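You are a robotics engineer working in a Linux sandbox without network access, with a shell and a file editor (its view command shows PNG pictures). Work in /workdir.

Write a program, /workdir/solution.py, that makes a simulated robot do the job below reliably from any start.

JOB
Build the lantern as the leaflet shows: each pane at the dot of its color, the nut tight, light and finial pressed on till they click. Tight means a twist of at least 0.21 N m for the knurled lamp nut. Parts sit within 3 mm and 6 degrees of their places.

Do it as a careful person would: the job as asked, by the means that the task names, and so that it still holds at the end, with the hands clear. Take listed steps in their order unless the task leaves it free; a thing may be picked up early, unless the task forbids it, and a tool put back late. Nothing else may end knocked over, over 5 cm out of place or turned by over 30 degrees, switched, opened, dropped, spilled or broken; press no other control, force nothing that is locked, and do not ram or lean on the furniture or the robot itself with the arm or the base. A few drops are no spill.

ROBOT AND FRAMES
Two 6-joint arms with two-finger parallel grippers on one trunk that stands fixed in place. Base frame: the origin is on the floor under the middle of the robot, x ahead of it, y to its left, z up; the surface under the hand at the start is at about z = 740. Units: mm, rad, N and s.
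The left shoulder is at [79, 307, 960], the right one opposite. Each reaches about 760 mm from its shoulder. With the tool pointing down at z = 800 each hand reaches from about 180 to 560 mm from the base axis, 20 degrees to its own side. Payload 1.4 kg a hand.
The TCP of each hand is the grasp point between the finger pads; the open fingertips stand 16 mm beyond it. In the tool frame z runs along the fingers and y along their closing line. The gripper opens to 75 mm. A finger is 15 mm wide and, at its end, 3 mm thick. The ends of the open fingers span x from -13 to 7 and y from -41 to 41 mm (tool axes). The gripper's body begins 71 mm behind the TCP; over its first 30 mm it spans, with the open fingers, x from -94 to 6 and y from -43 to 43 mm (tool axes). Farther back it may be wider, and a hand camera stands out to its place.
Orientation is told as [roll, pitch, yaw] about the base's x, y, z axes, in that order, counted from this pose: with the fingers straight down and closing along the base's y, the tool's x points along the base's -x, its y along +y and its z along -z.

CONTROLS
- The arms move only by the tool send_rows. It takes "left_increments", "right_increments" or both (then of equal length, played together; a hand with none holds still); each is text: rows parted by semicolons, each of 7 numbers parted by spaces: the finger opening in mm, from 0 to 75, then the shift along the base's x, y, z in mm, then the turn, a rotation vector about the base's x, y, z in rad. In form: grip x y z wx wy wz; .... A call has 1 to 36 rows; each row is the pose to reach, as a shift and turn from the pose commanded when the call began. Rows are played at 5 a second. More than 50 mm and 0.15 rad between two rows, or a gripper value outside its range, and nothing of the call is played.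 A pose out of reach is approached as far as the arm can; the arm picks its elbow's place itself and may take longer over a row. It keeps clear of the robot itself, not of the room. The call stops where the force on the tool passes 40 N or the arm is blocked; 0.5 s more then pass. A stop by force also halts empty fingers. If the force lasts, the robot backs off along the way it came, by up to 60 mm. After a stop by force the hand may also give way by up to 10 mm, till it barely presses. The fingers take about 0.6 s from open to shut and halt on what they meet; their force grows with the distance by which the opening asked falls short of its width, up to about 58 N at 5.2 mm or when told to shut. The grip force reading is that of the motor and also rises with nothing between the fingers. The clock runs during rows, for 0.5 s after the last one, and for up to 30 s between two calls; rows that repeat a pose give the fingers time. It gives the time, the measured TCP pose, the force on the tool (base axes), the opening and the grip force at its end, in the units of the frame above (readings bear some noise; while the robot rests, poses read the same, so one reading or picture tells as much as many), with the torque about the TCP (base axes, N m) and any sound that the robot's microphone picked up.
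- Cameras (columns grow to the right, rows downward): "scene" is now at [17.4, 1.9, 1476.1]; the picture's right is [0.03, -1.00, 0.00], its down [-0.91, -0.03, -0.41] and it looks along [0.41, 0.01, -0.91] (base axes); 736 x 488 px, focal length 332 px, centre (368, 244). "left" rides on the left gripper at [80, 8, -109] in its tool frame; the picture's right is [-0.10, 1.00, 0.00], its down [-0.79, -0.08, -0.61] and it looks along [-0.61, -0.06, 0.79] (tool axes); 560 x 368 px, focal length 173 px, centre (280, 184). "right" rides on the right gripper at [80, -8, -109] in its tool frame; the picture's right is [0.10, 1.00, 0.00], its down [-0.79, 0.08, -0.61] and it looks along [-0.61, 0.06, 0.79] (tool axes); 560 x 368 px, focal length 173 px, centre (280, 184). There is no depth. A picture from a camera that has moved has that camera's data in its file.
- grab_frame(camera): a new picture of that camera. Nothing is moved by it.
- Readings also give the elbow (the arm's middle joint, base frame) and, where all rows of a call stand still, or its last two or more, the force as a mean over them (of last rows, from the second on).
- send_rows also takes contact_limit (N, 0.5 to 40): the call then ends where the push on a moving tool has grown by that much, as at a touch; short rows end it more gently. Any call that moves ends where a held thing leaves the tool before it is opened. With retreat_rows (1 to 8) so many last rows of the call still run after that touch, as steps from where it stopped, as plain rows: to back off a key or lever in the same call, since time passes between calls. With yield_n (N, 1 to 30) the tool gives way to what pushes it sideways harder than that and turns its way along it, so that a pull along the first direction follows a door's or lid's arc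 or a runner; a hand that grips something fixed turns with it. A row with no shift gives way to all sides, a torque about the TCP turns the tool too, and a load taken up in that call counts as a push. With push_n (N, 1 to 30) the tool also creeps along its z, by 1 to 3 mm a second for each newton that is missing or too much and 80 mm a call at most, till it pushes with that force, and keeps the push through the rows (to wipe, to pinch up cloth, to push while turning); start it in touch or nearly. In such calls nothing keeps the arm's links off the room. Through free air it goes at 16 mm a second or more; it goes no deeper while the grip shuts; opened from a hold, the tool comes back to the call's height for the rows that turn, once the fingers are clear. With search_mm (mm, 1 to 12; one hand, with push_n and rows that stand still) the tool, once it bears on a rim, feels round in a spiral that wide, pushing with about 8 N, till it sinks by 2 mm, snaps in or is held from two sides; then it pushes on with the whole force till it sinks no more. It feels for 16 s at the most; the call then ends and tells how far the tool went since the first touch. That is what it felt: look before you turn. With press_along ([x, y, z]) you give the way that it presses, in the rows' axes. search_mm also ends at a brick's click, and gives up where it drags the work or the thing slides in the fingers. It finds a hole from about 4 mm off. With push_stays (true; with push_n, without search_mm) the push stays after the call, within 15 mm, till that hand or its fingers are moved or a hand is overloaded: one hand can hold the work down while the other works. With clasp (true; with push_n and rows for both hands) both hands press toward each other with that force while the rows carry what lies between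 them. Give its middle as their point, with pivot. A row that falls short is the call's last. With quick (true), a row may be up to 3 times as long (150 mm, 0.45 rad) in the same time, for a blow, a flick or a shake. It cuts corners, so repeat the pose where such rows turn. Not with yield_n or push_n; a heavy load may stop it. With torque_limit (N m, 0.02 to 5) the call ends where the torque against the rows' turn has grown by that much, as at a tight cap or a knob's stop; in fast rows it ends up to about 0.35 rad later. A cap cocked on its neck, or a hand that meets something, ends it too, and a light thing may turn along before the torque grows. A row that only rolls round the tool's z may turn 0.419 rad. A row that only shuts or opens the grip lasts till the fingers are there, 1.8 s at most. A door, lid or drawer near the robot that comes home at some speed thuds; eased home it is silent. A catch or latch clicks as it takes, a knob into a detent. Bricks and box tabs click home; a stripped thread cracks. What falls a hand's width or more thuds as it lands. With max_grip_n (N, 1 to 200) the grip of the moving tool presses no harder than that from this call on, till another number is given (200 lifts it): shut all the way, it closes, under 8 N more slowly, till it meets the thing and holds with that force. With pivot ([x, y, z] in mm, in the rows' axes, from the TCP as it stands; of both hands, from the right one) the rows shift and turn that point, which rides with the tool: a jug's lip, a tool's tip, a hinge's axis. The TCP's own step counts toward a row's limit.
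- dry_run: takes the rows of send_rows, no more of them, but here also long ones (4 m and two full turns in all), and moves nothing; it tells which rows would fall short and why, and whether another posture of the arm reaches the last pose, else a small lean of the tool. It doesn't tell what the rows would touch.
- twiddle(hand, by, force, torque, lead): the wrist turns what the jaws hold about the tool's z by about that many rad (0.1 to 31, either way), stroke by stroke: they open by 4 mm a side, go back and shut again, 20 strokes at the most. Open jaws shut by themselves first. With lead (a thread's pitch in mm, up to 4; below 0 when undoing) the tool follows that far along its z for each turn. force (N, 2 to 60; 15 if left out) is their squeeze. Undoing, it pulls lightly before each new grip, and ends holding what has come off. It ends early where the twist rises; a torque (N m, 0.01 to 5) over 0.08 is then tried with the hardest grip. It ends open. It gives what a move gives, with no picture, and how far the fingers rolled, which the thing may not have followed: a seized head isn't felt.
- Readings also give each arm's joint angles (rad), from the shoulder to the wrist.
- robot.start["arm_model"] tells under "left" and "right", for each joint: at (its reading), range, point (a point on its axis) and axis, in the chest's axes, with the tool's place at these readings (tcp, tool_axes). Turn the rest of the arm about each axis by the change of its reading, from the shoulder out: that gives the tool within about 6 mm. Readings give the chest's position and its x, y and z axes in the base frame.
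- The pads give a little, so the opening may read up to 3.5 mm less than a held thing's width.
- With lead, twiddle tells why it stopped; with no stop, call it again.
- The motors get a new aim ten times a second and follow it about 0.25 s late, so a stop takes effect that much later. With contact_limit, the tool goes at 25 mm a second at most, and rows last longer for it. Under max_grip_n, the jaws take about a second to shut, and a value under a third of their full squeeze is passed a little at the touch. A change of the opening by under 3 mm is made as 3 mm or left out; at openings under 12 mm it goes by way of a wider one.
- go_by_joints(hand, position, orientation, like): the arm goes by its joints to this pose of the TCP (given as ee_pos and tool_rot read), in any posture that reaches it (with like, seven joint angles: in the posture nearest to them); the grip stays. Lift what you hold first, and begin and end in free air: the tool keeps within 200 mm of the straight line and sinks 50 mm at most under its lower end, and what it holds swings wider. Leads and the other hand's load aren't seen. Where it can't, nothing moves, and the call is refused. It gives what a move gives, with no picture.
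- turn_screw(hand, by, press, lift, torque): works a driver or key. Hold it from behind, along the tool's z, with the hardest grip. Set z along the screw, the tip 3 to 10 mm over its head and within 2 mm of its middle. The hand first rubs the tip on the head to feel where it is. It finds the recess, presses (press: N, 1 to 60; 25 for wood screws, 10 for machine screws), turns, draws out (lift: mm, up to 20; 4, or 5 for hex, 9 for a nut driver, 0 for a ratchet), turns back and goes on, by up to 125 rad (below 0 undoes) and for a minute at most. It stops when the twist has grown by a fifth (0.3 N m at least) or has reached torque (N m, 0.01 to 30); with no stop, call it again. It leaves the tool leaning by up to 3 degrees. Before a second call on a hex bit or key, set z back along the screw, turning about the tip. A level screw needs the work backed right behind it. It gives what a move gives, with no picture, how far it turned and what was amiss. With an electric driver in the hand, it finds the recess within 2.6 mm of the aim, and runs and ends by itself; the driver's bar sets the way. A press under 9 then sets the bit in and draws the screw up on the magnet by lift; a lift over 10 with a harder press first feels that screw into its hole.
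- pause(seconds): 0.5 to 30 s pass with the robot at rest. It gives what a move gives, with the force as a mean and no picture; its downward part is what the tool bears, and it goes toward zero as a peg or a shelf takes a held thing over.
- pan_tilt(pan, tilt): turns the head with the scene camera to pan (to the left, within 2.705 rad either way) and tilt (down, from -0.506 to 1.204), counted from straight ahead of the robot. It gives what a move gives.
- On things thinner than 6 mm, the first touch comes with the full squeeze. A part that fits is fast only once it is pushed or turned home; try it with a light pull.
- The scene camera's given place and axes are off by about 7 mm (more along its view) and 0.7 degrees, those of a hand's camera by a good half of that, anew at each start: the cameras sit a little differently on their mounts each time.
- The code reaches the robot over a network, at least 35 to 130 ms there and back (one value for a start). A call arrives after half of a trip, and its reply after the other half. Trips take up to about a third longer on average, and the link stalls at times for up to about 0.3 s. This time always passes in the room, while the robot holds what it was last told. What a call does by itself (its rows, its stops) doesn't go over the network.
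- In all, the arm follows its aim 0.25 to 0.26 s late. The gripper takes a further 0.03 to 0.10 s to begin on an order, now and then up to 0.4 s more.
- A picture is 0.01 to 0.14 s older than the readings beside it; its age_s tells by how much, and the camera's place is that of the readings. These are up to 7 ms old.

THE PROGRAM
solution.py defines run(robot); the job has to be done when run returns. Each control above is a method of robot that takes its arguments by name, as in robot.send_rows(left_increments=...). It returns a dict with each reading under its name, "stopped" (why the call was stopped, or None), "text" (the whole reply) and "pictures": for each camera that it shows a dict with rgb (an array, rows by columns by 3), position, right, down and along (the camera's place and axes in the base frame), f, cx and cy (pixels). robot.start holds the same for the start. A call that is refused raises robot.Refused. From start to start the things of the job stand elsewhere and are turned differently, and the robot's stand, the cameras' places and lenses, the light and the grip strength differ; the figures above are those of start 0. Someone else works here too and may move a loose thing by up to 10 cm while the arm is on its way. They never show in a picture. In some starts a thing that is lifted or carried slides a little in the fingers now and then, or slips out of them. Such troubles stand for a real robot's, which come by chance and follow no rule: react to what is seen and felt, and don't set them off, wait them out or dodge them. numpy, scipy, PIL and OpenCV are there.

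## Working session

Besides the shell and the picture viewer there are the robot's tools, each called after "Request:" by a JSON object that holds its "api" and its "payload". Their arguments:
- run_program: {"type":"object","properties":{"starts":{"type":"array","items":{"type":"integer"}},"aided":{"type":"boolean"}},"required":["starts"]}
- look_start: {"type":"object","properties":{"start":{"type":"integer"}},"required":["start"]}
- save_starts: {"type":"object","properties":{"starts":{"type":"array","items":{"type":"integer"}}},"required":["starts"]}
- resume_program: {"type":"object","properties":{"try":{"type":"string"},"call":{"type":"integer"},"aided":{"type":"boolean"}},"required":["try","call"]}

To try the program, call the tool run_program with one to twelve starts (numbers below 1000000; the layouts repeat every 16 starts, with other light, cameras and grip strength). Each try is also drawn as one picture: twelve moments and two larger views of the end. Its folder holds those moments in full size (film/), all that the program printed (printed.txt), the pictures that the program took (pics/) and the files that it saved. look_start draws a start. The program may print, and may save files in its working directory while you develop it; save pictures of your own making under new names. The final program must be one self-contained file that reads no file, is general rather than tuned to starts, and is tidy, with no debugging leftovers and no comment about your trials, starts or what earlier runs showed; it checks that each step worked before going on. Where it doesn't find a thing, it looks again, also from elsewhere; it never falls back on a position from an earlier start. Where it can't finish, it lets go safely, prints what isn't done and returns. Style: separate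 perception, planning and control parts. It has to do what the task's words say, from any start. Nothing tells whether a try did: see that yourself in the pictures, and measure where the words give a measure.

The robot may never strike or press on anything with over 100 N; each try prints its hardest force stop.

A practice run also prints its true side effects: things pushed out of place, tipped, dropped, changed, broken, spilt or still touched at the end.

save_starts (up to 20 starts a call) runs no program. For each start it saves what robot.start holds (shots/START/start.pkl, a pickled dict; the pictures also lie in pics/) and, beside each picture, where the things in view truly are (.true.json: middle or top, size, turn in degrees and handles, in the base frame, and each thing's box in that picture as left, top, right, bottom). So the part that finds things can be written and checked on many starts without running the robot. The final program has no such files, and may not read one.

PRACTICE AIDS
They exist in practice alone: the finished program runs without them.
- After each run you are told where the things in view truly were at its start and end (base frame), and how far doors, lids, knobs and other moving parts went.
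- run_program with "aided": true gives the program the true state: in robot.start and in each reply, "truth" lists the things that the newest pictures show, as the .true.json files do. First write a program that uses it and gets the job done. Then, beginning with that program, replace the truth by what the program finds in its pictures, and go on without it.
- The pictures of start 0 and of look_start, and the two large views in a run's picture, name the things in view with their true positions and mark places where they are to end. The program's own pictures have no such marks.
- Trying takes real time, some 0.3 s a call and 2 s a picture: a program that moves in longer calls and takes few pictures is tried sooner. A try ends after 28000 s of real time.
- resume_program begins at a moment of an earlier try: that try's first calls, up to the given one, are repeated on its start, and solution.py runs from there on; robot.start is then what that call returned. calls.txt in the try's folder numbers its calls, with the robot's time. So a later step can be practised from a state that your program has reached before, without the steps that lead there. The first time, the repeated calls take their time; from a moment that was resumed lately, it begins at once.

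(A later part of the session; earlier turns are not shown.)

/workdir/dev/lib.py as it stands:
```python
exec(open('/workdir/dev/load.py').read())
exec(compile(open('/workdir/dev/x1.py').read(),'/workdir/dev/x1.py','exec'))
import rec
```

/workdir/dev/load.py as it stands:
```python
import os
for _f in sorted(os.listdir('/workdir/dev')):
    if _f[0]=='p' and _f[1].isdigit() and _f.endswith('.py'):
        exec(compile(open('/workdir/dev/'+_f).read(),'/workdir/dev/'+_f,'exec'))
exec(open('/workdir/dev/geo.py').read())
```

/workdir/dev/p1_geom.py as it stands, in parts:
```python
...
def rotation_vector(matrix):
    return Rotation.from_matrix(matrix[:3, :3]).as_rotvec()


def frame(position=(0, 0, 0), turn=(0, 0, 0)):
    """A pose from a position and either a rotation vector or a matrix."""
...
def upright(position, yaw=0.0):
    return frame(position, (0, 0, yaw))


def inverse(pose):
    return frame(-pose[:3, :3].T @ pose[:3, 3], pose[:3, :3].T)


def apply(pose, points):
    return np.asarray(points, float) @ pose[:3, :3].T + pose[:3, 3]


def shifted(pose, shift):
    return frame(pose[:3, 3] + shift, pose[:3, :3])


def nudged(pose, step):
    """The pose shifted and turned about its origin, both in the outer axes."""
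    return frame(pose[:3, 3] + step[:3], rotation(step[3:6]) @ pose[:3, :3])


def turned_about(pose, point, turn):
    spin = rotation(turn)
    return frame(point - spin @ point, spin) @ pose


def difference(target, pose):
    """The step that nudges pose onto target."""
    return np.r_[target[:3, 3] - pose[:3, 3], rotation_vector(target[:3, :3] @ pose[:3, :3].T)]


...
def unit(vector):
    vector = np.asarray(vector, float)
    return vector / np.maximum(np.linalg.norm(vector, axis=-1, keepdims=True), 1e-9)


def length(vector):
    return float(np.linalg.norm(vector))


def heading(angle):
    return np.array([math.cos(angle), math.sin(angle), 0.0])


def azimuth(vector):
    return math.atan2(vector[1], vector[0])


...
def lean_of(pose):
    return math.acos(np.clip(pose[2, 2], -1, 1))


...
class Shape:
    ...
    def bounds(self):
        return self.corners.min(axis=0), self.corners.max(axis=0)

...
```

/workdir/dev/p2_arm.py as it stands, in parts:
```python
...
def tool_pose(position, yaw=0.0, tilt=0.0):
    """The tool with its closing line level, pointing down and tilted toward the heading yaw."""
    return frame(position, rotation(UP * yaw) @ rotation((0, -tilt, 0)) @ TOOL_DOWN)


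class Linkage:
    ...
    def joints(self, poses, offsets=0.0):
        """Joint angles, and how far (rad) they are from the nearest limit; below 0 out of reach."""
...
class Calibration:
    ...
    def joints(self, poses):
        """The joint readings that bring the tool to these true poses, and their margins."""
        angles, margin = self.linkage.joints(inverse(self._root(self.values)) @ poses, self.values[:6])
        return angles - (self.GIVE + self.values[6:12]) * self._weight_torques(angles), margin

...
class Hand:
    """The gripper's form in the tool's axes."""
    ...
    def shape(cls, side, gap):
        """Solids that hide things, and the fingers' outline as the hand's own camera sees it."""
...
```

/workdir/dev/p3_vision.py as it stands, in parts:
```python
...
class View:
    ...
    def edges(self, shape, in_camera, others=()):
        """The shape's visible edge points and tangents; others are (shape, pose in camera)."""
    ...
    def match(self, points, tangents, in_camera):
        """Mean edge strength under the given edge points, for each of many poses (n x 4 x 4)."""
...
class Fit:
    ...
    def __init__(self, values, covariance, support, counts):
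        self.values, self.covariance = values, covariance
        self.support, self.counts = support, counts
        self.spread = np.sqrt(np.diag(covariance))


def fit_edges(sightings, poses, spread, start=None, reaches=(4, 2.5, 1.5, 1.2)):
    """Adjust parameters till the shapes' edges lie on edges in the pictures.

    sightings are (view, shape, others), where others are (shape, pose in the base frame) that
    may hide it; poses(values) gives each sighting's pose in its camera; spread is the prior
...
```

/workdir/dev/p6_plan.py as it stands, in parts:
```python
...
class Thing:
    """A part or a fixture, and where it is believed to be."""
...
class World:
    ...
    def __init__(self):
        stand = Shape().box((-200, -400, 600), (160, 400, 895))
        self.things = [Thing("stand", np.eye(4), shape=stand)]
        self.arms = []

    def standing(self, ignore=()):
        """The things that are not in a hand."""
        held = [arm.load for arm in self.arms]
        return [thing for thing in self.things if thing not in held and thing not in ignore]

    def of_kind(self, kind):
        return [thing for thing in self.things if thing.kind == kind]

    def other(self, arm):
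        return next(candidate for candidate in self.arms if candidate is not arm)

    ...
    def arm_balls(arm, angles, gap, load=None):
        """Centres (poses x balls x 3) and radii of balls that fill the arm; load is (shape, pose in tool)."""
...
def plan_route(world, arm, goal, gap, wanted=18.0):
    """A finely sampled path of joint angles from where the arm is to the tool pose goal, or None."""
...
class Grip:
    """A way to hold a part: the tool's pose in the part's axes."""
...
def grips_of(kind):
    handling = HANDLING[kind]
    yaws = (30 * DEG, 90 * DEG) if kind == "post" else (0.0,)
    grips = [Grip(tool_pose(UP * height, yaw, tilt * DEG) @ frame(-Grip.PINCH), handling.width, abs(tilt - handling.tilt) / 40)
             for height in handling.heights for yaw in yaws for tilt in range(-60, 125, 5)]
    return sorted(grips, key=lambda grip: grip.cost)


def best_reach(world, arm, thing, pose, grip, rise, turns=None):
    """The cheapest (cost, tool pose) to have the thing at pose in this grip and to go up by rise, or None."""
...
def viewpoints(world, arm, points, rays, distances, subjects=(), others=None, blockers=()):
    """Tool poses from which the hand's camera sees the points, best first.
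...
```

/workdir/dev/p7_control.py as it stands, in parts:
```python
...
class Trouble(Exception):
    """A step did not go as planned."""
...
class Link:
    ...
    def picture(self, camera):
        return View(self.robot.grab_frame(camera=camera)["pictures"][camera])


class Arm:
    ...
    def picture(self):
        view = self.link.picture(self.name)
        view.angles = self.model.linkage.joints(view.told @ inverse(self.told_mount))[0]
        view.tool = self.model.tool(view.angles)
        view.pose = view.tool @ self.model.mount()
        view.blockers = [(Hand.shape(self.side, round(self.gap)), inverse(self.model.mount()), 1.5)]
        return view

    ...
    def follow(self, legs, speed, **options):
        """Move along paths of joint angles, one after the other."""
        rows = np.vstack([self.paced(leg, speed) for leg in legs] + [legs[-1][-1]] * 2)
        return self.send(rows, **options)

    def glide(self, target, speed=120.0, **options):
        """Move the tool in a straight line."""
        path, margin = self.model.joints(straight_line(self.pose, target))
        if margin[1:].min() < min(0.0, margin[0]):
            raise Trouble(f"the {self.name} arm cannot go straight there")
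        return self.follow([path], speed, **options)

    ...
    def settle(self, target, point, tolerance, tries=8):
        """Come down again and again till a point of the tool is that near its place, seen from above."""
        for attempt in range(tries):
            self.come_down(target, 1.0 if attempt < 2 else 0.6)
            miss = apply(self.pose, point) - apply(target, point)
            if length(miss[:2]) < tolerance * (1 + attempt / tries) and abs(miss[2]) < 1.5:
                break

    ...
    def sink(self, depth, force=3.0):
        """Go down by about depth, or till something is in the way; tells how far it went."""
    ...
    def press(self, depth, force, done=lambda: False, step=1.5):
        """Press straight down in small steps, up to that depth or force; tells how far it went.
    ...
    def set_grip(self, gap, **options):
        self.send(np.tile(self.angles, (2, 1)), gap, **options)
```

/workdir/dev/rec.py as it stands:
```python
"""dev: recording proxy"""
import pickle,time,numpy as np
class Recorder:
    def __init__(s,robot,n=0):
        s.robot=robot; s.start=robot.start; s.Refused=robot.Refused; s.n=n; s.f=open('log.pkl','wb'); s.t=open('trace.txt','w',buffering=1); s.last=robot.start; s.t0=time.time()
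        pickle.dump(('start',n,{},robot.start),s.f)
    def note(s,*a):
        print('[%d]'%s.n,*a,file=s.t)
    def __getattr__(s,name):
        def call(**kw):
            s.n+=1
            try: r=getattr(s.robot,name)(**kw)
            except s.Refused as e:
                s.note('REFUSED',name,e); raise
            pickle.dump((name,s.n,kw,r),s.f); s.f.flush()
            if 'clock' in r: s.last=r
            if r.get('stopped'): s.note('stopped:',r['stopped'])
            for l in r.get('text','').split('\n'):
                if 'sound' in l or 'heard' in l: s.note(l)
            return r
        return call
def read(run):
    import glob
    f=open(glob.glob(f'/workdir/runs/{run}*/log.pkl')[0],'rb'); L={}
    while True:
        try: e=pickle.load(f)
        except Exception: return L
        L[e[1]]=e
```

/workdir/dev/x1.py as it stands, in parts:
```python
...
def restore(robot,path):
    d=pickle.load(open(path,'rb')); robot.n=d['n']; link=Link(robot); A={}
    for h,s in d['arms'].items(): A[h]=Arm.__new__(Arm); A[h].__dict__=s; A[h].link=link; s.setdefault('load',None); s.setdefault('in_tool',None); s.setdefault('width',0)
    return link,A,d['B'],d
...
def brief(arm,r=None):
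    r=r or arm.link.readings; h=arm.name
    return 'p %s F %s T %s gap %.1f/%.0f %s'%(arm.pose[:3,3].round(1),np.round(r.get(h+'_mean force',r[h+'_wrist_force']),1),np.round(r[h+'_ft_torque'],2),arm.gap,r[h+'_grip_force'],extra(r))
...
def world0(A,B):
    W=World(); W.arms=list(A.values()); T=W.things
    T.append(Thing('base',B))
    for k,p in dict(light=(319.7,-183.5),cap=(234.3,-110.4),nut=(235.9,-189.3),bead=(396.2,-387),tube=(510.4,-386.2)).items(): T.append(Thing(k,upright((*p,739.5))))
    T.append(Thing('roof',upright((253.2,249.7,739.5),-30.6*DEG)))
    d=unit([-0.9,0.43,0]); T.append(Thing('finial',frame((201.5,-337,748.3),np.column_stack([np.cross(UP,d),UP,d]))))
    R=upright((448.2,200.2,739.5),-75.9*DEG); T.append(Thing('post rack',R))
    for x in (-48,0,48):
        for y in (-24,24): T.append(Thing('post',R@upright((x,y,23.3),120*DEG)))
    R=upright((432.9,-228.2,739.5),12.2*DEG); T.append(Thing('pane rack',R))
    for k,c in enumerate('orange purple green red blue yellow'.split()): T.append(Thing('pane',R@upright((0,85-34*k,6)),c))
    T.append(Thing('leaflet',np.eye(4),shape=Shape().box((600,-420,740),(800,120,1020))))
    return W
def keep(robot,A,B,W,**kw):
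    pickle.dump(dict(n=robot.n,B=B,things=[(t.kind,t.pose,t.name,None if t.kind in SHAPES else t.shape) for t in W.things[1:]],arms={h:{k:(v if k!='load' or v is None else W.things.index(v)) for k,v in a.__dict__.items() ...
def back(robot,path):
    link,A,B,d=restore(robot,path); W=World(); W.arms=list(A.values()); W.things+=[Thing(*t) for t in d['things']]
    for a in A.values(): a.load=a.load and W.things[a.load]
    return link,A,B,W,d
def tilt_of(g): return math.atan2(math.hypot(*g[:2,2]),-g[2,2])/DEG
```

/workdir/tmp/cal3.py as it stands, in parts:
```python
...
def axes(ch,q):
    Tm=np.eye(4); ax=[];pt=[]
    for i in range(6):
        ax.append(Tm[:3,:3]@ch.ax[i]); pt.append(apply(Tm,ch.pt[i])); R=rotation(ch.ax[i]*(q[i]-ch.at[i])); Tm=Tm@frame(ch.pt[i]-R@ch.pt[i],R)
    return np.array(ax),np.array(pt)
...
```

```bash
cd /workdir; cat > dev/p5_see.py <<'E'


# =============================================================================
# Perception, part 2: where things stand, and how a part lies in the hand.
# =============================================================================

def may_hide(view, thing, things):
    """(shape, pose) of those things that might stand between the camera and the thing."""
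    eye, found = view.pose[:3, 3], []
    for other in things:
        lines = np.array([thing.middle, other.middle]) - eye
        distances = np.linalg.norm(lines, axis=1)
        sizes = np.array([length(each.shape.bounds[1] - each.shape.middle) for each in (thing, other)])
        apart = math.acos(np.clip(unit(lines[0]) @ unit(lines[1]), -1, 1))
        if other is not thing and apart < np.arcsin(np.minimum(sizes / distances, 1)).sum():
            found.append((other.shape, other.pose))
    return found


def outline_of(view, group, things, most=160):
    """Points and tangents (base frame) along the edges of the group that the view should show."""
    back = inverse(view.pose)
    points, tangents = [], []
    for thing in group:
        others = [(shape, back @ pose) for shape, pose in may_hide(view, thing, things)]
        edge = view.edges(thing.shape, back @ thing.pose, others)
        points.append(apply(thing.pose, edge[0]))
        tangents.append(edge[1] @ thing.pose[:3, :3].T)
    points, tangents = np.vstack(points), np.vstack(tangents)
    chosen = np.linspace(0, len(points) - 1, min(most, len(points))).astype(int)
    return points[chosen], tangents[chosen]


def motions_about(pose, radius, spacing, turns=((0, 0, 0),), axes=(0, 1)):
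    """Rigid motions that turn about the pose's origin and shift over a grid along two of its axes."""
    line = np.arange(-round(radius / spacing), round(radius / spacing) + 1) * spacing
    shifts = np.zeros((len(line) ** 2, 4, 4))
    shifts[:, list(axes), 3] = list(itertools.product(line, line))
    return pose @ np.concatenate([frame(turn=turn) + shifts for turn in turns]) @ inverse(pose)


def turns_up_to(angle, step, axis=UP):
    return np.linspace(-angle, angle, 2 * math.ceil(angle / step) + 1)[:, None] * axis


def best_motion(views, group, things, motions, doubt=0.06):
    """Of many rigid motions of the group, the one after which its edges show best; small ones are favoured."""
    scores, count = np.zeros(len(motions)), 0
    for view in views:
        points, tangents = outline_of(view, group, things)
        if len(points):
            count += len(points)
            scores += len(points) * np.concatenate([view.match(points, tangents, inverse(view.pose) @ part)
                                                    for part in np.array_split(motions, len(motions) // 1000 + 1)])
    corners = np.c_[apply(group[0].pose, np.array(group[0].shape.bounds)), [1, 1]].T
    sizes = np.linalg.norm(motions @ corners - corners, axis=1).mean(axis=1)
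    return motions[np.argmax(scores / (count + 10) - doubt * sizes / max(sizes.max(), 1e-6))]


def moved(group, things, motion):
    """Copies of the group after the motion, and the things with these copies in their place."""
    copies = [Thing(thing.kind, motion @ thing.pose, shape=thing.shape) for thing in group]
    return copies, copies + [thing for thing in things if thing not in group]


def sightings_of(views, group, things):
    return [(view, thing.shape, may_hide(view, thing, things)) for view in views for thing in group]


def locate(views, group, things, radius=6.0, turn=0.0, spread=(4, 4, 0.7, 0.003, 0.003, 0.1)):
    """Look for things that stand together near where they are believed; gives their motion and the fit."""
    anchor = upright(group[0].pose[:3, 3])
    size = length(np.ptp(group[0].shape.corners[:, :2], axis=0)) / 2
    spacing = max(0.8, min(length(group[0].middle - view.pose[:3, 3]) / view.focal for view in views))
    guess = best_motion(views, group, things, motions_about(anchor, radius, spacing, turns_up_to(turn, 2 * spacing / size)))
    group, things = moved(group, things, guess)
    anchor = guess @ anchor

    def motion(step):
        return nudged(anchor, step) @ inverse(anchor)

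    fit = fit_edges(sightings_of(views, group, things),
                    lambda step: [inverse(view.pose) @ motion(step) @ thing.pose for view in views for thing in group],
                    spread, reaches=(2.5, 1.8, 1.3, 1.2))
    return motion(fit.values) @ guess, fit


def register(view, landmarks, things, sweep=1.5 * DEG):
    """Correct the view's pose by things whose places are known; tells how well they show."""
    turns = np.arange(-sweep, sweep, 0.8 / view.focal)
    motions = view.pose @ np.array([frame(turn=(a, b, 0)) for a in turns for b in turns]) @ inverse(view.pose)
    guess = inverse(best_motion([view], landmarks, things, motions)) @ view.pose
    fit = fit_edges(sightings_of([view], landmarks, things),
                    lambda step: [inverse(nudged(guess, step)) @ mark.pose for mark in landmarks],
                    (2, 2, 2, 0.012, 0.012, 0.012), reaches=(2.5, 1.8, 1.3))
    view.pose = nudged(guess, fit.values)
    return fit.quality()


def fit_load(views, kind, in_tool, mount, landmarks, things, slide=4.0):
    """Fit a held part and the landmarks about it in the holder's view (the first) and in others.

    The part may have slid between the pads by that much. Gives its pose in the tool, the pose
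    of that tool among the landmarks, and the fit, whose first sightings are those of the part.
    """
    tool = views[0].pose @ inverse(mount)
    held = Thing(kind, tool @ in_tool)
    turns = turns_up_to(slide * 1.5 * DEG, 1.5 * DEG, np.array([0.0, 1.0, 0.0]))
    held.pose = best_motion(views, [held], things, motions_about(tool @ frame(Grip.PINCH), slide, 0.8, turns, (0, 2)),
                            0.1) @ held.pose
    in_tool = inverse(tool) @ held.pose
    sightings = sightings_of(views, [held], things) + sightings_of(views, landmarks, things + [held])

    def cameras(values):
        return [nudged(view.pose, step) for view, step in zip(views, values[6:].reshape(-1, 6))]

    def grasp(values):
        return turned_about(shifted(in_tool, values[:3]), Grip.PINCH, values[3:6])

    def poses(values):
        backs = [inverse(camera) for camera in cameras(values)]
        pose = inverse(mount @ backs[0]) @ grasp(values)
        return [back @ pose for back in backs] + [back @ mark.pose for back in backs for mark in landmarks]

    camera_spread = np.array([1.0, 1.0, 1.0, 0.005, 0.005, 0.005]) * (1.0 if landmarks else 0.01)
    fit = fit_edges(sightings, poses, np.r_[2.5, 0.5, 2.5, 0.015, 0.06, 0.015, np.tile(camera_spread, len(views))],
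                    reaches=(2.5, 1.8, 1.3, 1.2))
    return grasp(fit.values), cameras(fit.values)[0] @ inverse(mount), fit
E
python - <<'E'
p='/workdir/dev/p3_vision.py'; s=open(p).read()
s=s.replace('''        self.spread = np.sqrt(np.diag(covariance))

''','''        self.spread = np.sqrt(np.diag(covariance))

    def quality(self, which=slice(None)):
        """The share of the expected edges that show, over the chosen sightings."""
        return float(np.dot(self.support[which], self.counts[which]) / (np.sum(self.counts[which]) + 3))

''')
open(p,'w').write(s)
p='/workdir/dev/p6_plan.py'; s=open(p).read()
s=s.replace('''        self.arms = []

''','''        self.arms = []
        self.lantern = []

''')
s=s.replace('''    def other(self, arm):''','''    def move(self, group, motion):
        """Note that things which stand together on the table have slid and turned."""
        pose = motion @ group[0].pose
        motion = turned_about(frame((*(pose - group[0].pose)[:2, 3], 0)), pose[:3, 3], UP * rotation_vector(motion)[2])
        for thing in group:
            thing.pose = motion @ thing.pose

    def other(self, arm):''')
open(p,'w').write(s)
p='/workdir/dev/x1.py'; s=open(p).read()
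s=s.replace("T.append(Thing('base',B))","T.append(Thing('base',B)); W.lantern=[T[-1]]")
s=s.replace("dict(n=robot.n,B=B,things=","dict(n=robot.n,B=B,lantern=[W.things.index(t) for t in W.lantern],things=")
s=s.replace("    for a in A.values(): a.load=a.load and","    W.lantern=[W.things[k] for k in d['lantern']]\n    for a in A.values(): a.load=a.load and")
s+='''
def plan(W,A,t,goal,rise,arms=None,tilts=None):
    for g in grips_of(t.kind):
        if tilts and round(tilt_of(g.pose)) not in tilts: continue
        for a in arms or A.values():
            p=best_reach(W,a,t,t.pose,g,50); q=p and best_reach(W,a,t,goal,g,rise)
            if q: return a,g,p[1]
_R=[None]
def note(*a):
    if _R[0]: _R[0].note(*[np.round(x,2) if isinstance(x,(np.ndarray,float)) else x for x in a])
def begin(robot):
    _R[0]=rec.Recorder(robot); return _R[0]
'''
open(p,'w').write(s)
E
cat > dev/p8_skills.py <<'E'


# =============================================================================
# Control: what the two arms do together.
# =============================================================================

class Crew:
    """Moves, picks and places; while one hand works, the other one's camera watches from the side."""

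    HOVER = 50.0
    SHOWS = 0.42

    def __init__(self, world):
        self.world = world

    def go(self, arm, tool, gap=None, make_way=True):
        gap = arm.grip if gap is None else gap
        legs = plan_route(self.world, arm, tool, arm.gap if arm.load else max(gap, arm.gap))
        if legs is None and make_way:
            self.park(self.world.other(arm))
            return self.go(arm, tool, gap, False)
        if legs is None:
            raise Trouble(f"no free way for the {arm.name} arm")
        arm.follow(legs, 220, grip=gap)

    def park(self, arm):
        self.go(arm, tool_pose((230, 400 * arm.side, 1030), 20 * DEG * arm.side, 25 * DEG), make_way=False)

    def pick(self, arm, thing, grip, tool):
        """Take the thing with the tool at about this pose, and lift it."""
        self.go(arm, shifted(tool, UP * self.HOVER), grip.opening)
        round_one = HANDLING[thing.kind].turns > 6 and lean_of(thing.pose) < 0.3
        for radius in (8.0, 3.0):
            motion, fit = locate([arm.picture()], [thing], self.world.standing(), radius, 0.0 if round_one else radius * DEG)
            note('located', thing.name, fit.quality(), fit.counts, difference(motion @ thing.pose, thing.pose))
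            if fit.quality() < self.SHOWS:
                raise Trouble(f"the {thing.name} is not where it was")
            pose = motion @ thing.pose
            tool = shifted(tool, (pose - thing.pose)[:3, 3]) if round_one else motion @ tool
            thing.pose = pose
            if radius > 5:
                arm.glide(shifted(tool, UP * self.HOVER * 0.6), 80)
                arm.glide(shifted(tool, UP * 10), 60)
                arm.glide(tool, 25)
        note('miss', difference(tool, arm.pose)[:3])
        arm.set_grip(0, max_grip_n=HANDLING[thing.kind].squeeze)
        note('shut', brief(arm))
        arm.load, arm.width, arm.in_tool = thing, arm.gap, inverse(arm.pose) @ thing.pose
        arm.in_tool[1, 3] = inverse(grip.pose)[1, 3]
        arm.glide(shifted(arm.pose, UP * self.HOVER), 80)
        in_tool, _, fit = fit_load([arm.picture()], thing.kind, arm.in_tool, arm.model.mount(), [], self.world.standing())
        note('in hand', fit.quality(), fit.counts, difference(in_tool, arm.in_tool), brief(arm))
        arm.in_tool = in_tool

    def watch(self, arm, tool, points):
        """Bring the other hand's camera to where it sees these points from the side of the worker's own."""
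        world, watcher = self.world, self.world.other(arm)
        own = azimuth(points.mean(axis=0) - (tool @ arm.model.mount())[:3, 3])
        rays = [(turn, down * DEG, 2.5 * abs(math.cos(turn - own)) + abs(down - 28) / 30)
                for turn in np.arange(-100, 101, 20) * DEG for down in (15, 28, 40)]
        others = world.arm_balls(arm, arm.model.joints(np.array([tool, arm.pose]))[0], arm.gap + 20, arm.carried)
        blockers = [(Hand.shape(arm.side, round(arm.gap)), tool)]
        for spot in itertools.islice(viewpoints(world, watcher, points, rays, (150, 190, 240), world.lantern[:1],
                                                others, blockers), 6):
            if plan_route(world, watcher, spot, watcher.gap):
                note('watch from', spot[:3, 3])
                return self.go(watcher, spot, make_way=False)
        note('no watcher')

    def measure(self, arm, slide=2.5):
        """See how the held part stands to the lantern. Gives the motion from the reckoned tool to the true one."""
        world, mount = self.world, arm.model.mount()
        views = [arm.picture(), world.other(arm).picture()]
        views[1].blockers.append((Hand.shape(arm.side, round(arm.gap)), inverse(views[1].pose) @ views[0].tool, 3.0))
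        things = world.standing() + [Thing(arm.load.kind, views[0].tool @ arm.in_tool)]
        motion, fit = locate(views, world.lantern, things, 7.0, 3 * DEG)
        shift = difference(motion @ world.lantern[0].pose, world.lantern[0].pose)
        world.move(world.lantern, motion)
        shown = [register(view, world.lantern, things) for view in views]
        in_tool, tool, fit2 = fit_load(views, arm.load.kind, arm.in_tool, mount, world.lantern, world.standing(), slide)
        note('  lantern', shift[[0, 1, 2, 5]], fit.quality(), 'reg', np.array(shown), 'part', np.array(fit2.support[:2]), fit2.counts[:2],
             'dG', difference(in_tool, arm.in_tool), 'drift', difference(tool, views[0].tool)[:3])
        arm.in_tool = in_tool
        return tool @ inverse(views[0].tool)

    def align(self, arm, place, tip, tolerance, tries=5):
        """Bring the held part to a place on the lantern, till its tip is seen to be right."""
        drift = np.eye(4)
        for attempt in range(tries):
            goal = self.world.lantern[0].pose @ place
            if attempt:
                arm.settle(inverse(drift) @ goal @ inverse(arm.in_tool), apply(arm.in_tool, tip), 0.8 * tolerance)
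            drift = self.measure(arm, 2.5 if attempt else 6.0)
            pose, goal = drift @ arm.pose @ arm.in_tool, self.world.lantern[0].pose @ place
            miss = apply(pose, tip) - apply(goal, tip)
            note('align', miss, difference(pose, goal)[3:] / DEG)
            if length(miss[:2]) < tolerance * (1 + attempt / tries) and abs(miss[2]) < 2:
                break
        return drift

    def bring(self, arm, place, entry, tip):
        """Carry the held part to just above its place; gives the place as turned to suit the arm."""
        world, thing, base = self.world, arm.load, self.world.lantern[0]
        reach = best_reach(world, arm, thing, base.pose @ place, Grip(inverse(arm.in_tool), arm.width), entry + 25)
        if reach is None:
            raise Trouble(f"the {thing.name} cannot be set down in this grip")
        tool = reach[1]
        place = inverse(base.pose) @ tool @ arm.in_tool
        self.go(arm, shifted(tool, UP * (entry + 25)))
        point = apply(shifted(base.pose @ place, UP * entry), tip)
        self.watch(arm, shifted(tool, UP * (entry + 4)), point + np.array(list(itertools.product((-12, 12), (-12, 12), (0, 14)))))
        arm.glide(shifted(tool, UP * (entry + 9)), 50)
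        return place

    def release(self, arm, rise=HOVER, wider=16.0):
        thing, arm.load = arm.load, None
        thing.pose = arm.pose @ arm.in_tool
        arm.set_grip(arm.gap + wider, max_grip_n=200)
        arm.glide(shifted(arm.pose, UP * rise), 80)
        return thing
E
cat >> dev/x1.py <<'E'
def where(W,arm,D,place): return (inverse(W.lantern[0].pose@place)@D@arm.pose@arm.in_tool)[:3,3]
def install(C,A,t,place,entry,arms=None,tip=(0,0,0),tol=0.7,tilts=None,force=4,gates=(),stop=False,rise=50,tries=5):
    W=C.world
    if not any(a.load for a in A.values()):
        arm,g,tool=plan(W,A,t,W.lantern[0].pose@place,entry+25,arms,tilts); note('PLAN',t.name,arm.name,tilt_of(g.pose))
        C.pick(arm,t,g,tool)
    arm=[a for a in A.values() if a.load][0]
    place=C.bring(arm,place,entry,tip)
    if stop: return arm,place
    for gate in (entry,*gates):
        if gate!=entry:
            note('sank',arm.sink(where(W,arm,D,place)[2]-gate-10))
        for k in range(tries):
            D=C.align(arm,shifted(place,UP*(gate+3.5)),tip,tol); h=where(W,arm,D,place)[2]
            d=arm.sink(h-max(gate-8,2)); note('sank',d,where(W,arm,D,place),brief(arm))
            if h-d<max(gate-4,3): break
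            C.measure(arm); arm.glide(shifted(arm.pose,UP*9),40)
    d=arm.sink(where(W,arm,D,place)[2]-2); note('sank',d,where(W,arm,D,place),brief(arm))
    c=arm.link.clicks; d=arm.press(where(W,arm,D,place)[2]+4,force,lambda:arm.link.clicks>c); note('pressed',d,where(W,arm,D,place),brief(arm))
    D=C.measure(arm); note('end',where(W,arm,D,place))
    C.release(arm,rise); t.pose=W.lantern[0].pose@place; W.lantern.append(t)
E
cat > solution.py <<'E'
import sys; sys.path.insert(0,'/workdir/dev')
from lib import *
def run(robot):
    robot=begin(robot)
    link,A,B,_=restore(robot,'/workdir/runs/007_start0/ck46.pkl'); L,R=A['left'],A['right']; W=world0(A,B); C=Crew(W)
    install(C,A,W.of_kind('light')[0],np.eye(4),ROD_TIP,[R],tol=1,force=25,rise=120); keep(robot,A,B,W)
    install(C,A,W.of_kind('tube')[0],frame(UP*15.5),ROD_TIP-15.5,[R],tol=1,gates=(6.5,),rise=120); keep(robot,A,B,W)
    for a,k in zip((-30,-90,30,210,90,150),(0,1,2,3,4,5)):
        install(C,A,W.of_kind('post')[k],upright(heading(a*DEG)*68,a*DEG),16,[L],(0,0,-16)); keep(robot,A,B,W)
E
python -c "
import sys; sys.path.insert(0,'/workdir/dev')
from lib import *"
```

```text
(no output)
```

Request:
{"api": "resume_program", "payload": {"try": "007_start0", "call": 46}}

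```text
start 0: the program ran to its end; ended at 639 s after 389 calls; force stops 0; side effects: none; picture: runs/020_start0/film.png
truly, at the start (base frame, mm): diffuser tube middle [516.0, -374.0, 770.0], turned 14.0 degrees; lantern post middle [415.0, 251.0, 807.0], turned -75.0 degrees; lantern post middle [427.0, 204.0, 807.0], turned -75.0 degrees; lantern post middle [439.0, 158.0, 807.0], turned -75.0 degrees; lantern post middle [461.0, 263.0, 807.0], turned -75.0 degrees; lantern post middle [473.0, 217.0, 807.0], turned -75.0 degrees; lantern post middle [486.0, 170.0, 807.0], turned -75.0 degrees; red resin pane middle [437.0, -234.0, 793.0], turned 12.0 degrees; orange resin pane middle [416.0, -134.0, 793.0], turned 12.0 degrees; yellow resin pane middle [452.0, -300.0, 793.0], turned 12.0 degrees; green resin pane middle [430.0, -200.0, 793.0], turned 12.0 degrees; blue resin pane middle [445.0, -267.0, 793.0], turned 12.0 degrees; purple resin pane middle [423.0, -167.0, 793.0], turned 12.0 degrees; lantern roof middle [257.0, 257.0, 751.0], turned -31.0 degrees; roof cap middle [239.0, -102.0, 745.0], turned -145.0 degrees; resin bead middle [402.0, -376.0, 749.0], turned -157.0 degrees
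truly, at the end (base frame, mm): diffuser tube middle [366.0, 10.0, 811.0], turned 60.0 degrees; lantern post middle [424.0, -24.0, 807.0], turned -149.0 degrees; lantern post middle [424.0, 44.0, 807.0], turned -89.0 degrees; lantern post middle [365.0, 78.0, 807.0], turned -30.0 degrees; lantern post middle [365.0, -58.0, 807.0], turned -90.0 degrees; lantern post middle [306.0, -24.0, 807.0], turned -150.0 degrees; lantern post middle [306.0, 44.0, 807.0], turned -90.0 degrees; red resin pane middle [437.0, -234.0, 793.0], turned 12.0 degrees; orange resin pane middle [416.0, -134.0, 793.0], turned 12.0 degrees; yellow resin pane middle [452.0, -300.0, 793.0], turned 12.0 degrees; green resin pane middle [430.0, -200.0, 793.0], turned 12.0 degrees; blue resin pane middle [445.0, -267.0, 793.0], turned 12.0 degrees; purple resin pane middle [423.0, -167.0, 793.0], turned 12.0 degrees; lantern roof middle [257.0, 257.0, 751.0], turned -31.0 degrees; roof cap middle [239.0, -102.0, 745.0], turned -145.0 degrees; lantern light middle [365.0, 10.0, 776.0], turned -88.0 degrees
```

```bash
cd /workdir; cut -c1-190 runs/020_start0/trace.txt | sed 's/  */ /g' | awk 'NR<=62'; grep -E "sank|pressed|end|PLAN|heard|watch|checkp" runs/020_start0/trace.txt | sed 's/  */ /g' | cut -c1-100 | awk 'NR>24'
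```

```text
[46] PLAN light right 55.0
[48] located light 0.58 [136] [ 1.19 2.77 -1.51 -0. -0. 0. ]
[52] located light 0.71 [112] [ 0.21 -4.03 0.88 -0. -0. -0. ]
[52] miss [ 0.16 -4.35 0.58]
[53] shut p [ 319.6 -187.3 760.3] F [-1.6 -0.4 2.3] T [ 0.03 0.02 -0.01] gap 48.7/58 
[55] in hand 0.62 [74] [ 0.59 -0.17 1.61 -0. 0.05 -0. ] p [ 319.1 -187.1 809.4] F [-0. -0.2 -4.8] T [ 0.02 -0.06 0.02] gap 48.7/58 
[56] watch from [ 429.34 91.21 1016.17]
[60] lantern [-1.33 -0.74 0.46 -0.01] 0.56 reg [0.55 0.57] part [0.64 0.5 ] [74, 88] dG [-0.09 -0.18 0.29 0. 0. -0. ] drift [-0.38 -0.26 1.15]
[60] align [0.31 0.85 6.4 ] [-0.51 0.2 0.74]
[63] lantern [ 0.63 -3.82 -0.06 0.02] 0.57 reg [0.58 0.7 ] part [0.72 0.41] [123, 87] dG [-0.39 0.03 -0.98 0. -0.04 -0.01] drift [-0.08 -0.31 -0.32]
[63] align [-0.81 3.78 0.62] [ 1.76 -0.74 -1.47]
[66] lantern [ 0.2 1.9 1.17 -0.01] 0.73 reg [0.7 0.73] part [0.72 0.48] [123, 88] dG [-0.45 -0.04 0.65 -0. 0. 0. ] drift [ 0.24 0.29 -0.63]
[66] align [ 0.57 -1.34 -1.43] [ 0.25 -0.13 0.38]
[69] lantern [ 0.03 -1.15 0.61 0.03] 0.46 reg [0.53 0.68] part [0.67 0.45] [100, 87] dG [ 0.45 0.04 -0.86 0. -0.01 -0. ] drift [ 0.54 0.43 -1.95]
[69] align [-0.3 1.04 -1.44] [ 0.28 -0.03 -1.56]
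[71] sank 8.07 [ -0.46 1.01 162.5 ] p [358. -4.4 948.4] F [ 0.1 -0.2 3.9] T [-0.01 0.15 0.04] gap 48.7/58 
[76] sank 148.71 [-0.43 2.47 13.8 ] p [359.1 -2.5 799.7] F [-4.6 -5.4 10.7] T [-0.14 0.03 -0.02] gap 48.7/58 
[86] heard: snap
[86] pressed 14.52 [-0.08 1.79 -0.7 ] p [359.2 -3.1 785.1] F [-4.4 -4.9 9.9] T [-0.12 0.05 0. ] gap 48.7/58 heard: snap
[88] lantern [ 1.5 5.17 0.28 -0.03] 0.54 reg [0.6 0.54] part [0.55 0. ] [91, 0] dG [ 1.03 0.05 0.32 -0. 0.02 0. ] drift [ 0.2 0.02 -0.43]
[88] end [ 0.01 -3.29 -0.19]
[90] checkpoint
[90] PLAN tube right 60.0
[92] located tube 0.54 [133] [ 0.92 1.62 -0.65 -0. 0. -0. ]
[96] located tube 0.6 [82] [ 0.78 -0.45 0.27 -0. 0. -0. ]
[96] miss [1.83 0.23 0.59]
[97] shut p [ 503.7 -385.7 795. ] F [-2.4 0.3 2.6] T [-0.01 -0.06 0.01] gap 36.4/16 
[99] in hand 0.65 [62] [-1.28 -0.14 1.48 -0. -0.01 0. ] p [ 503.2 -385.6 842.3] F [ 0. 0.3 -5.4] T [ 0. -0.09 0.01] gap 36.4/16 
[100] watch from [323. 146.72 994.66]
[104] lantern [-2. 0.01 -0.26 -0. ] 0.61 reg [0.68 0.71] part [0.48 0.46] [64, 62] dG [ 1.13 -0.15 -0.6 0. -0. -0. ] drift [-2.19 2.69 1.67]
[104] align [-3.72 -0.22 6.08] [ 0.01 -0.25 1.69]
[107] lantern [ 1.54 -1.28 -1.2 0.01] 0.76 reg [0.75 0.76] part [0.5 0.54] [63, 62] dG [-0.12 -0.13 0.04 0. 0.01 -0. ] drift [0.23 0.45 0.7 ]
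[107] align [ 0.82 -1.34 -1.12] [-0.45 1.46 -2.31]
[111] lantern [ 0.28 -0.24 -1.41 0. ] 0.76 reg [0.71 0.76] part [0.55 0.51] [63, 62] dG [-0.57 -0.1 0.62 0. 0. -0. ] drift [-0.73 -0.03 0.61]
[111] align [0.3 0.31 0.4 ] [-0.2 -0.4 0.05]
[114] sank 10.77 [ 0.34 0.26 146.13] p [354.9 -4.8 978.9] F [0.5 0. 2.5] T [-0.04 0.1 -0.02] gap 36.4/16 
[119] sank 128.21
[121] lantern [ 0.33 0.15 0.46 -0. ] 0.51 reg [0.6 0.6] part [0.5 0.73] [62, 26] dG [-0.36 0.35 -0.7 -0. -0. 0. ] drift [-0.04 -0.16 -0.49]
[121] align [2.55 2.7 7.48] [ 0.05 -0.38 0.06]
[127] lantern [ 0.72 -0.56 0.52 -0.01] 0.55 reg [0.61 0.66] part [0.62 0.73] [62, 18] dG [-0.07 0.05 -0.01 -0. -0. 0. ] drift [ 0.05 -0.16 -0.53]
[127] align [-0.75 1.04 0.45] [0.12 0.11 0.21]
[131] lantern [ 0.33 -0.12 0.49 0. ] 0.57 reg [0.62 0.65] part [0.59 0.79] [62, 20] dG [ 0.04 0.15 -0.05 -0. 0. 0. ] drift [ 0.11 -0.17 -0.5 ]
[131] align [0.14 0.39 0.27] [ 0.4 -0.02 -0.09]
[134] sank 8.47 [ 0.24 -0.04 1.78] p [356.5 -5.5 835. ] F [-1.5 0.1 3.8] T [-0.06 0.1 0.04] gap 36.4/16 
[134] sank 0.0 [ 0.24 -0.04 1.78] p [356.5 -5.5 835. ] F [-1.5 0.1 3.8] T [-0.06 0.1 0.04] gap 36.4/16 
[140] pressed 1.6 [ 4.93 -0.22 0.39] p [359. -3. 833.4] F [-5.5 -5.2 8.5] T [-0.1 0.13 0.1 ] gap 36.4/16 
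[142] lantern [-0.64 0.5 0.19 0. ] 0.61 reg [0.69 0.68] part [0.52 0.76] [63, 14] dG [ 1.37 -0.28 -2.07 0. 0.04 -0. ] drift [-0.16 -0.12 -0.22]
[142] end [ 2.56 -1.19 0.48]
[144] checkpoint
[144] PLAN post left 35.0
[146] located post 0.58 [109] [-3.04 3.35 -0.14 0. -0. 0.01]
[150] located post 0.59 [109] [-0.86 0.17 -0.26 0. -0. -0.03]
[150] miss [-0.31 -0.02 -0.29]
[151] shut p [405.2 248.7 838.5] F [-0.2 -1. 3.2] T [0.06 0.13 0.07] gap 18.2/58 
[153] in hand 0.48 [127] [-1.94 0.15 1.58 -0. -0.01 0. ] p [408.1 248.2 885.8] F [ 0.5 -0.8 -4.4] T [ 0.03 -0.04 0.03] gap 18.2/58 
[155] watch from [ 344.4 -142.77 850.21]
[159] lantern [-1.78 -0.96 0.36 0. ] 0.55 reg [0.65 0.54] part [0.5 0.69] [126, 98] dG [-0.21 -0.35 0.53 0. 0.01 -0.01] drift [-0.66 -0.19 -1.65]
[159] align [-4.18 3.15 2.33] [1.01 1.01 0.23]
[166] lantern [-0.55 -0.83 1. 0. ] 0.49 reg [0.65 0.53] part [0.52 0.64] [130, 97] dG [-0.05 -0. 0.26 -0. 0.01 -0. ] drift [ 0.14 0.28 -1.01]
[166] align [ 1.13 0.91 -0.44] [ 0.35 -0.15 0.31]
[171] lantern [-0.23 0.06 0.91 0. ] 0.51 reg [0.67 0.5 ] part [0.5 0.65] [129, 97] dG [ 0.33 0.02 -0.31 -0. -0. -0. ] drift [ 0.23 0.42 -0.88]
[171] align [0.26 0.25 0.71] [-0.05 0.07 0.33]
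[188] PLAN post left 35.0
[199] watch from [ 361.91 -218.87 861.84]
[217] sank 6.07 [-0.19 -0.39 13.76] p [353. -67.8 853.2] F [0.5 0.8 3.7] T [ 0.07 0.08 -0.01] gap 18
[230] sank 10.55 [-0.1 -0.19 9.88] p [352.6 -67.3 848.8] F [-0.5 0.7 3.3] T [ 0.09 0.03 -0.08] gap 1
[234] sank 7.07 [-0.1 -0.25 2.81] p [352.7 -67.4 841.7] F [0.2 0.9 3.8] T [ 0.13 0.01 -0.02] gap 18.
[238] pressed 2.69 [-0.03 -0.24 0.14] p [352.6 -67.4 839. ] F [ 0.8 -1.8 9. ] T [0.05 0.26 0. ] gap 
[240] end [-0.04 -0.59 0.33]
[242] checkpoint
[242] PLAN post left 35.0
[252] no watcher
[271] sank 10.04 [-0.01 -0.88 8.37] p [413.8 41.9 847. ] F [-2.3 0.8 2.5] T [ 0.11 0.05 -0.03] gap 1
[274] sank 3.26 [-0.4 -1.14 5.13] p [413.5 41.6 843.7] F [-0.1 1.2 3.3] T [ 0.06 0.07 -0.05] gap 18.
[280] pressed 6.45 [-0.24 -0.97 -1.32] p [413.6 41.9 837.2] F [-4.4 3.3 7.8] T [ 0.16 0.05 -0.02] ga
[282] end [-0.51 -2.17 -0.69]
[284] checkpoint
[284] PLAN post left 35.0
[294] watch from [ 360.9 -152.93 882.81]
[310] sank 5.26 [ 0.26 -0.32 13.11] p [297.4 -28.2 851.9] F [1. 0.8 3.4] T [0.08 0.03 0. ] gap 18.2/
[324] sank 6.35 [ 0.11 -0.3 13.47] p [297.1 -27.9 852.4] F [-0.5 0.6 3.5] T [0.08 0.07 0.02] gap 18.
[344] sank 9.61 [0.81 0.47 8.92] p [297.9 -27.5 847.4] F [-0.6 0.9 3.1] T [0.12 0.04 0. ] gap 18.2/5
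[346] sank 4.96 [0.8 0.24 3.96] p [297.8 -27.7 842.4] F [-0.7 0.5 3.2] T [0.09 0.02 0. ] gap 18.2/58
[350] pressed 4.34 [ 0.83 0.09 -0.35] p [297.6 -27.7 838.1] F [ 0.9 -0.4 9.4] T [ 0.37 0.09 -0.04] g
[352] end [ 0.92 -0.76 0.05]
[354] checkpoint
[354] PLAN post left 35.0
[364] no watcher
[381] sank 11.31 [-0.59 -0.58 9.23] p [353.9 67.9 847.7] F [-2.7 3.8 2. ] T [ 0.09 0.05 -0.02] gap 1
[383] sank 3.76 [-0.27 -0.82 5.47] p [354.2 68.2 843.9] F [ 0.8 -0.3 3. ] T [ 0.12 0.02 -0.01] gap 1
[388] pressed 5.74 [-0.54 -0.89 -0.26] p [354. 67.8 838.2] F [-2. 1.8 7.5] T [-0.04 0.04 0.03] gap 1
[390] end [-0.41 -0.29 -0.29]
[392] checkpoint
[392] PLAN post left 35.0
[402] no watcher
[423] sank 7.53 [ 0.77 -0.57 11.37] p [297.7 40.2 849.5] F [-0.3 0.8 3.1] T [ 0.13 -0.01 -0.01] gap 
[426] sank 5.74 [ 0.55 -0.31 5.63] p [297.3 40.4 843.8] F [ 0.2 -0.6 3.5] T [ 0.12 0.03 -0.01] gap 1
[431] pressed 6.03 [ 1.08 0.02 -0.4 ] p [297.7 41. 837.7] F [-1.4 2.4 9.7] T [0.19 0.12 0.01] gap 18
[433] end [ 0.27 -0.68 0.13]
[435] checkpoint
```

```bash
cd /workdir; python - <<'E'
p='/workdir/dev/p8_skills.py'; s=open(p).read()
s=s.replace("""        things = world.standing() + [Thing(arm.load.kind, views[0].tool @ arm.in_tool)]
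""","""        dump('measure', world, arm, views)
        things = world.standing() + [Thing(arm.load.kind, views[0].tool @ arm.in_tool)]
""")
s=s.replace("for turn in np.arange(-100, 101, 20) * DEG for down in (15, 28, 40)]","for turn in np.arange(-140, 141, 20) * DEG for down in (15, 28, 40, 55)]").replace("(150, 190, 240)","(150, 190, 240, 300)")
open(p,'w').write(s)
p='/workdir/dev/x1.py'; s=open(p).read()
s=s[:s.index('def install(')]+'''def dump(tag,W,arm,views):
    if _R[0]:
        d=dict(tag=tag,n=_R[0].n,things=[(t.kind,t.pose,t.name,None if t.kind in SHAPES else t.shape) for t in W.standing()[1:]],lantern=[W.standing()[1:].index(t) for t in W.lantern],
               kind=arm.load and arm.load.kind,in_tool=arm.in_tool,mount=arm.model.mount(),side=arm.side,gaps=(arm.gap,W.other(arm).gap),mounts=(arm.model.mount(),W.other(arm).model.mount()),poses=[v.pose for v in views],tools=[v.tool for v in views])
        with open('dumps.pkl','ab') as f: pickle.dump(d,f)
def install(C,A,t,place,entry,arms=None,tip=(0,0,0),tol=0.7,tilts=None,force=0,gates=(),stop=False,rise=50,tries=5):
    W=C.world
    if not any(a.load for a in A.values()):
        arm,g,tool=plan(W,A,t,W.lantern[0].pose@place,entry+25,arms,tilts); note('PLAN',t.name,arm.name,tilt_of(g.pose))
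        C.pick(arm,t,g,tool)
    arm=[a for a in A.values() if a.load][0]
    place=C.bring(arm,place,entry,tip)
    if stop: return arm,place
    for gate in (entry,*gates):
        if gate!=entry:
            note('sank',arm.sink(where(W,arm,D,place)[2]-gate-10))
        for k in range(tries):
            D=C.align(arm,shifted(place,UP*(gate+3.5)),tip,tol); h=where(W,arm,D,place)[2]
            d=arm.press(h-max(gate-6,1.5),3.5,step=2); note('enter',d,where(W,arm,D,place),brief(arm))
            if h-d<max(gate-4.5,2.5): break
            D=C.measure(arm); note('blocked',where(W,arm,D,place)); arm.glide(shifted(arm.pose,UP*9),40)
        else: raise Trouble('not in')
    h=where(W,arm,D,place)[2]
    if h>15: d=arm.sink(h-6); note('sank',d,where(W,arm,D,place),brief(arm))
    c=arm.link.clicks; d=arm.press(where(W,arm,D,place)[2]+(4 if force else -1),force or 4,lambda:arm.link.clicks>c,2); note('pressed',d,where(W,arm,D,place),brief(arm))
    D=C.measure(arm); note('end',where(W,arm,D,place))
    C.release(arm,rise); t.pose=W.lantern[0].pose@place; W.lantern.append(t)
def pane_place(a): return upright(heading(a*DEG)*68*math.cos(30*DEG),(a+90)*DEG)
ANG=dict(orange=0,yellow=60,green=120,blue=180,purple=240,red=300)
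'''
open(p,'w').write(s)
E
cat > solution.py <<'E'
import sys; sys.path.insert(0,'/workdir/dev')
from lib import *
def run(robot):
    robot=begin(robot)
    link,A,B,W,_=back(robot,'/workdir/runs/020_start0/ck435.pkl'); L,R=A['left'],A['right']; C=Crew(W)
    for t in W.of_kind('pane'):
        install(C,A,t,pane_place(ANG[t.name]),96,[R],tol=0.5); keep(robot,A,B,W)
E
cat > tmp/t1.py <<'E'
import sys; sys.path.insert(0,'/workdir/dev')
from lib import *
class Rb: start=rec.read('020')[435][3]; n=0
link,A,B,W,_=back(Rb,'/workdir/runs/020_start0/ck435.pkl')
for t in W.of_kind('pane'):
    for h in A:
        r=plan(W,A,t,W.lantern[0].pose@pane_place(ANG[t.name]),121,[A[h]]); print(t.name,h,r and (tilt_of(r[1].pose),azimuth(r[2][:3,2])/DEG))
E
python tmp/t1.py; tail -1 runs/020_start0/calls.txt
```

```text
orange left None
orange right (35.0, 12.2)
purple left None
purple right (35.0, 12.2)
green left None
green right (35.0, 12.2)
red left None
red right (35.0, 12.2)
blue left None
blue right (35.0, 12.2)
yellow left None
yellow right None
435 639.3 s send_rows
```

Request:
{"api": "resume_program", "payload": {"try": "020_start0", "call": 435}}

```text
start 0: the program crashed; ended at 1011 s after 232 calls; force stops 0; side effects: none; picture: runs/021_start0/film.png
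truly, at the start (base frame, mm): diffuser tube middle [516.0, -374.0, 770.0], turned 14.0 degrees; lantern post middle [415.0, 251.0, 807.0], turned -75.0 degrees; lantern post middle [427.0, 204.0, 807.0], turned -75.0 degrees; lantern post middle [439.0, 158.0, 807.0], turned -75.0 degrees; lantern post middle [461.0, 263.0, 807.0], turned -75.0 degrees; lantern post middle [473.0, 217.0, 807.0], turned -75.0 degrees; lantern post middle [486.0, 170.0, 807.0], turned -75.0 degrees; red resin pane middle [437.0, -234.0, 793.0], turned 12.0 degrees; orange resin pane middle [416.0, -134.0, 793.0], turned 12.0 degrees; yellow resin pane middle [452.0, -300.0, 793.0], turned 12.0 degrees; green resin pane middle [430.0, -200.0, 793.0], turned 12.0 degrees; blue resin pane middle [445.0, -267.0, 793.0], turned 12.0 degrees; purple resin pane middle [423.0, -167.0, 793.0], turned 12.0 degrees; lantern roof middle [257.0, 257.0, 751.0], turned -31.0 degrees; roof cap middle [239.0, -102.0, 745.0], turned -145.0 degrees; resin bead middle [402.0, -376.0, 749.0], turned -157.0 degrees
truly, at the end (base frame, mm): diffuser tube middle [366.0, 10.0, 811.0], turned 60.0 degrees; lantern post middle [425.0, -24.0, 807.0], turned -150.0 degrees; lantern post middle [424.0, 44.0, 807.0], turned -90.0 degrees; lantern post middle [366.0, 78.0, 807.0], turned -30.0 degrees; lantern post middle [366.0, -58.0, 807.0], turned -90.0 degrees; lantern post middle [307.0, -24.0, 807.0], turned -150.0 degrees; lantern post middle [307.0, 44.0, 807.0], turned -90.0 degrees; red resin pane middle [396.0, -41.0, 811.0], turned 30.0 degrees; orange resin pane middle [425.0, 10.0, 811.0], turned 89.0 degrees; yellow resin pane middle [452.0, -300.0, 793.0], turned 12.0 degrees; green resin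 pane middle [337.0, 61.0, 811.0], turned 30.0 degrees; blue resin pane middle [307.0, 10.0, 811.0], turned 90.0 degrees; purple resin pane middle [336.0, -42.0, 811.0], turned -30.0 degrees; lantern roof middle [257.0, 257.0, 751.0], turned -31.0 degrees; resin bead middle [402.0, -376.0, 749.0], turned -157.0 degrees; brass finial middle [193.0, -322.0, 749.0], turned -27.0 degrees
Traceback (most recent call last):
  File "solution.py", line 7, in run
    install(C,A,t,pane_place(ANG[t.name]),96,[R],tol=0.5); keep(robot,A,B,W)
    ~~~~~~~^^^^^^^^^^^^^^^^^^^^^^^^^^^^^^^^^^^^^^^^^^^^^^
  File "/workdir/dev/x1.py", line 103, in install
    arm,g,tool=plan(W,A,t,W.lantern[0].pose@place,entry+25,arms,tilts); note('PLAN',t.name,arm.name,tilt_of(g.pose))
    ^^^^^^^^^^
TypeError: cannot unpack non-iterable NoneType object
```

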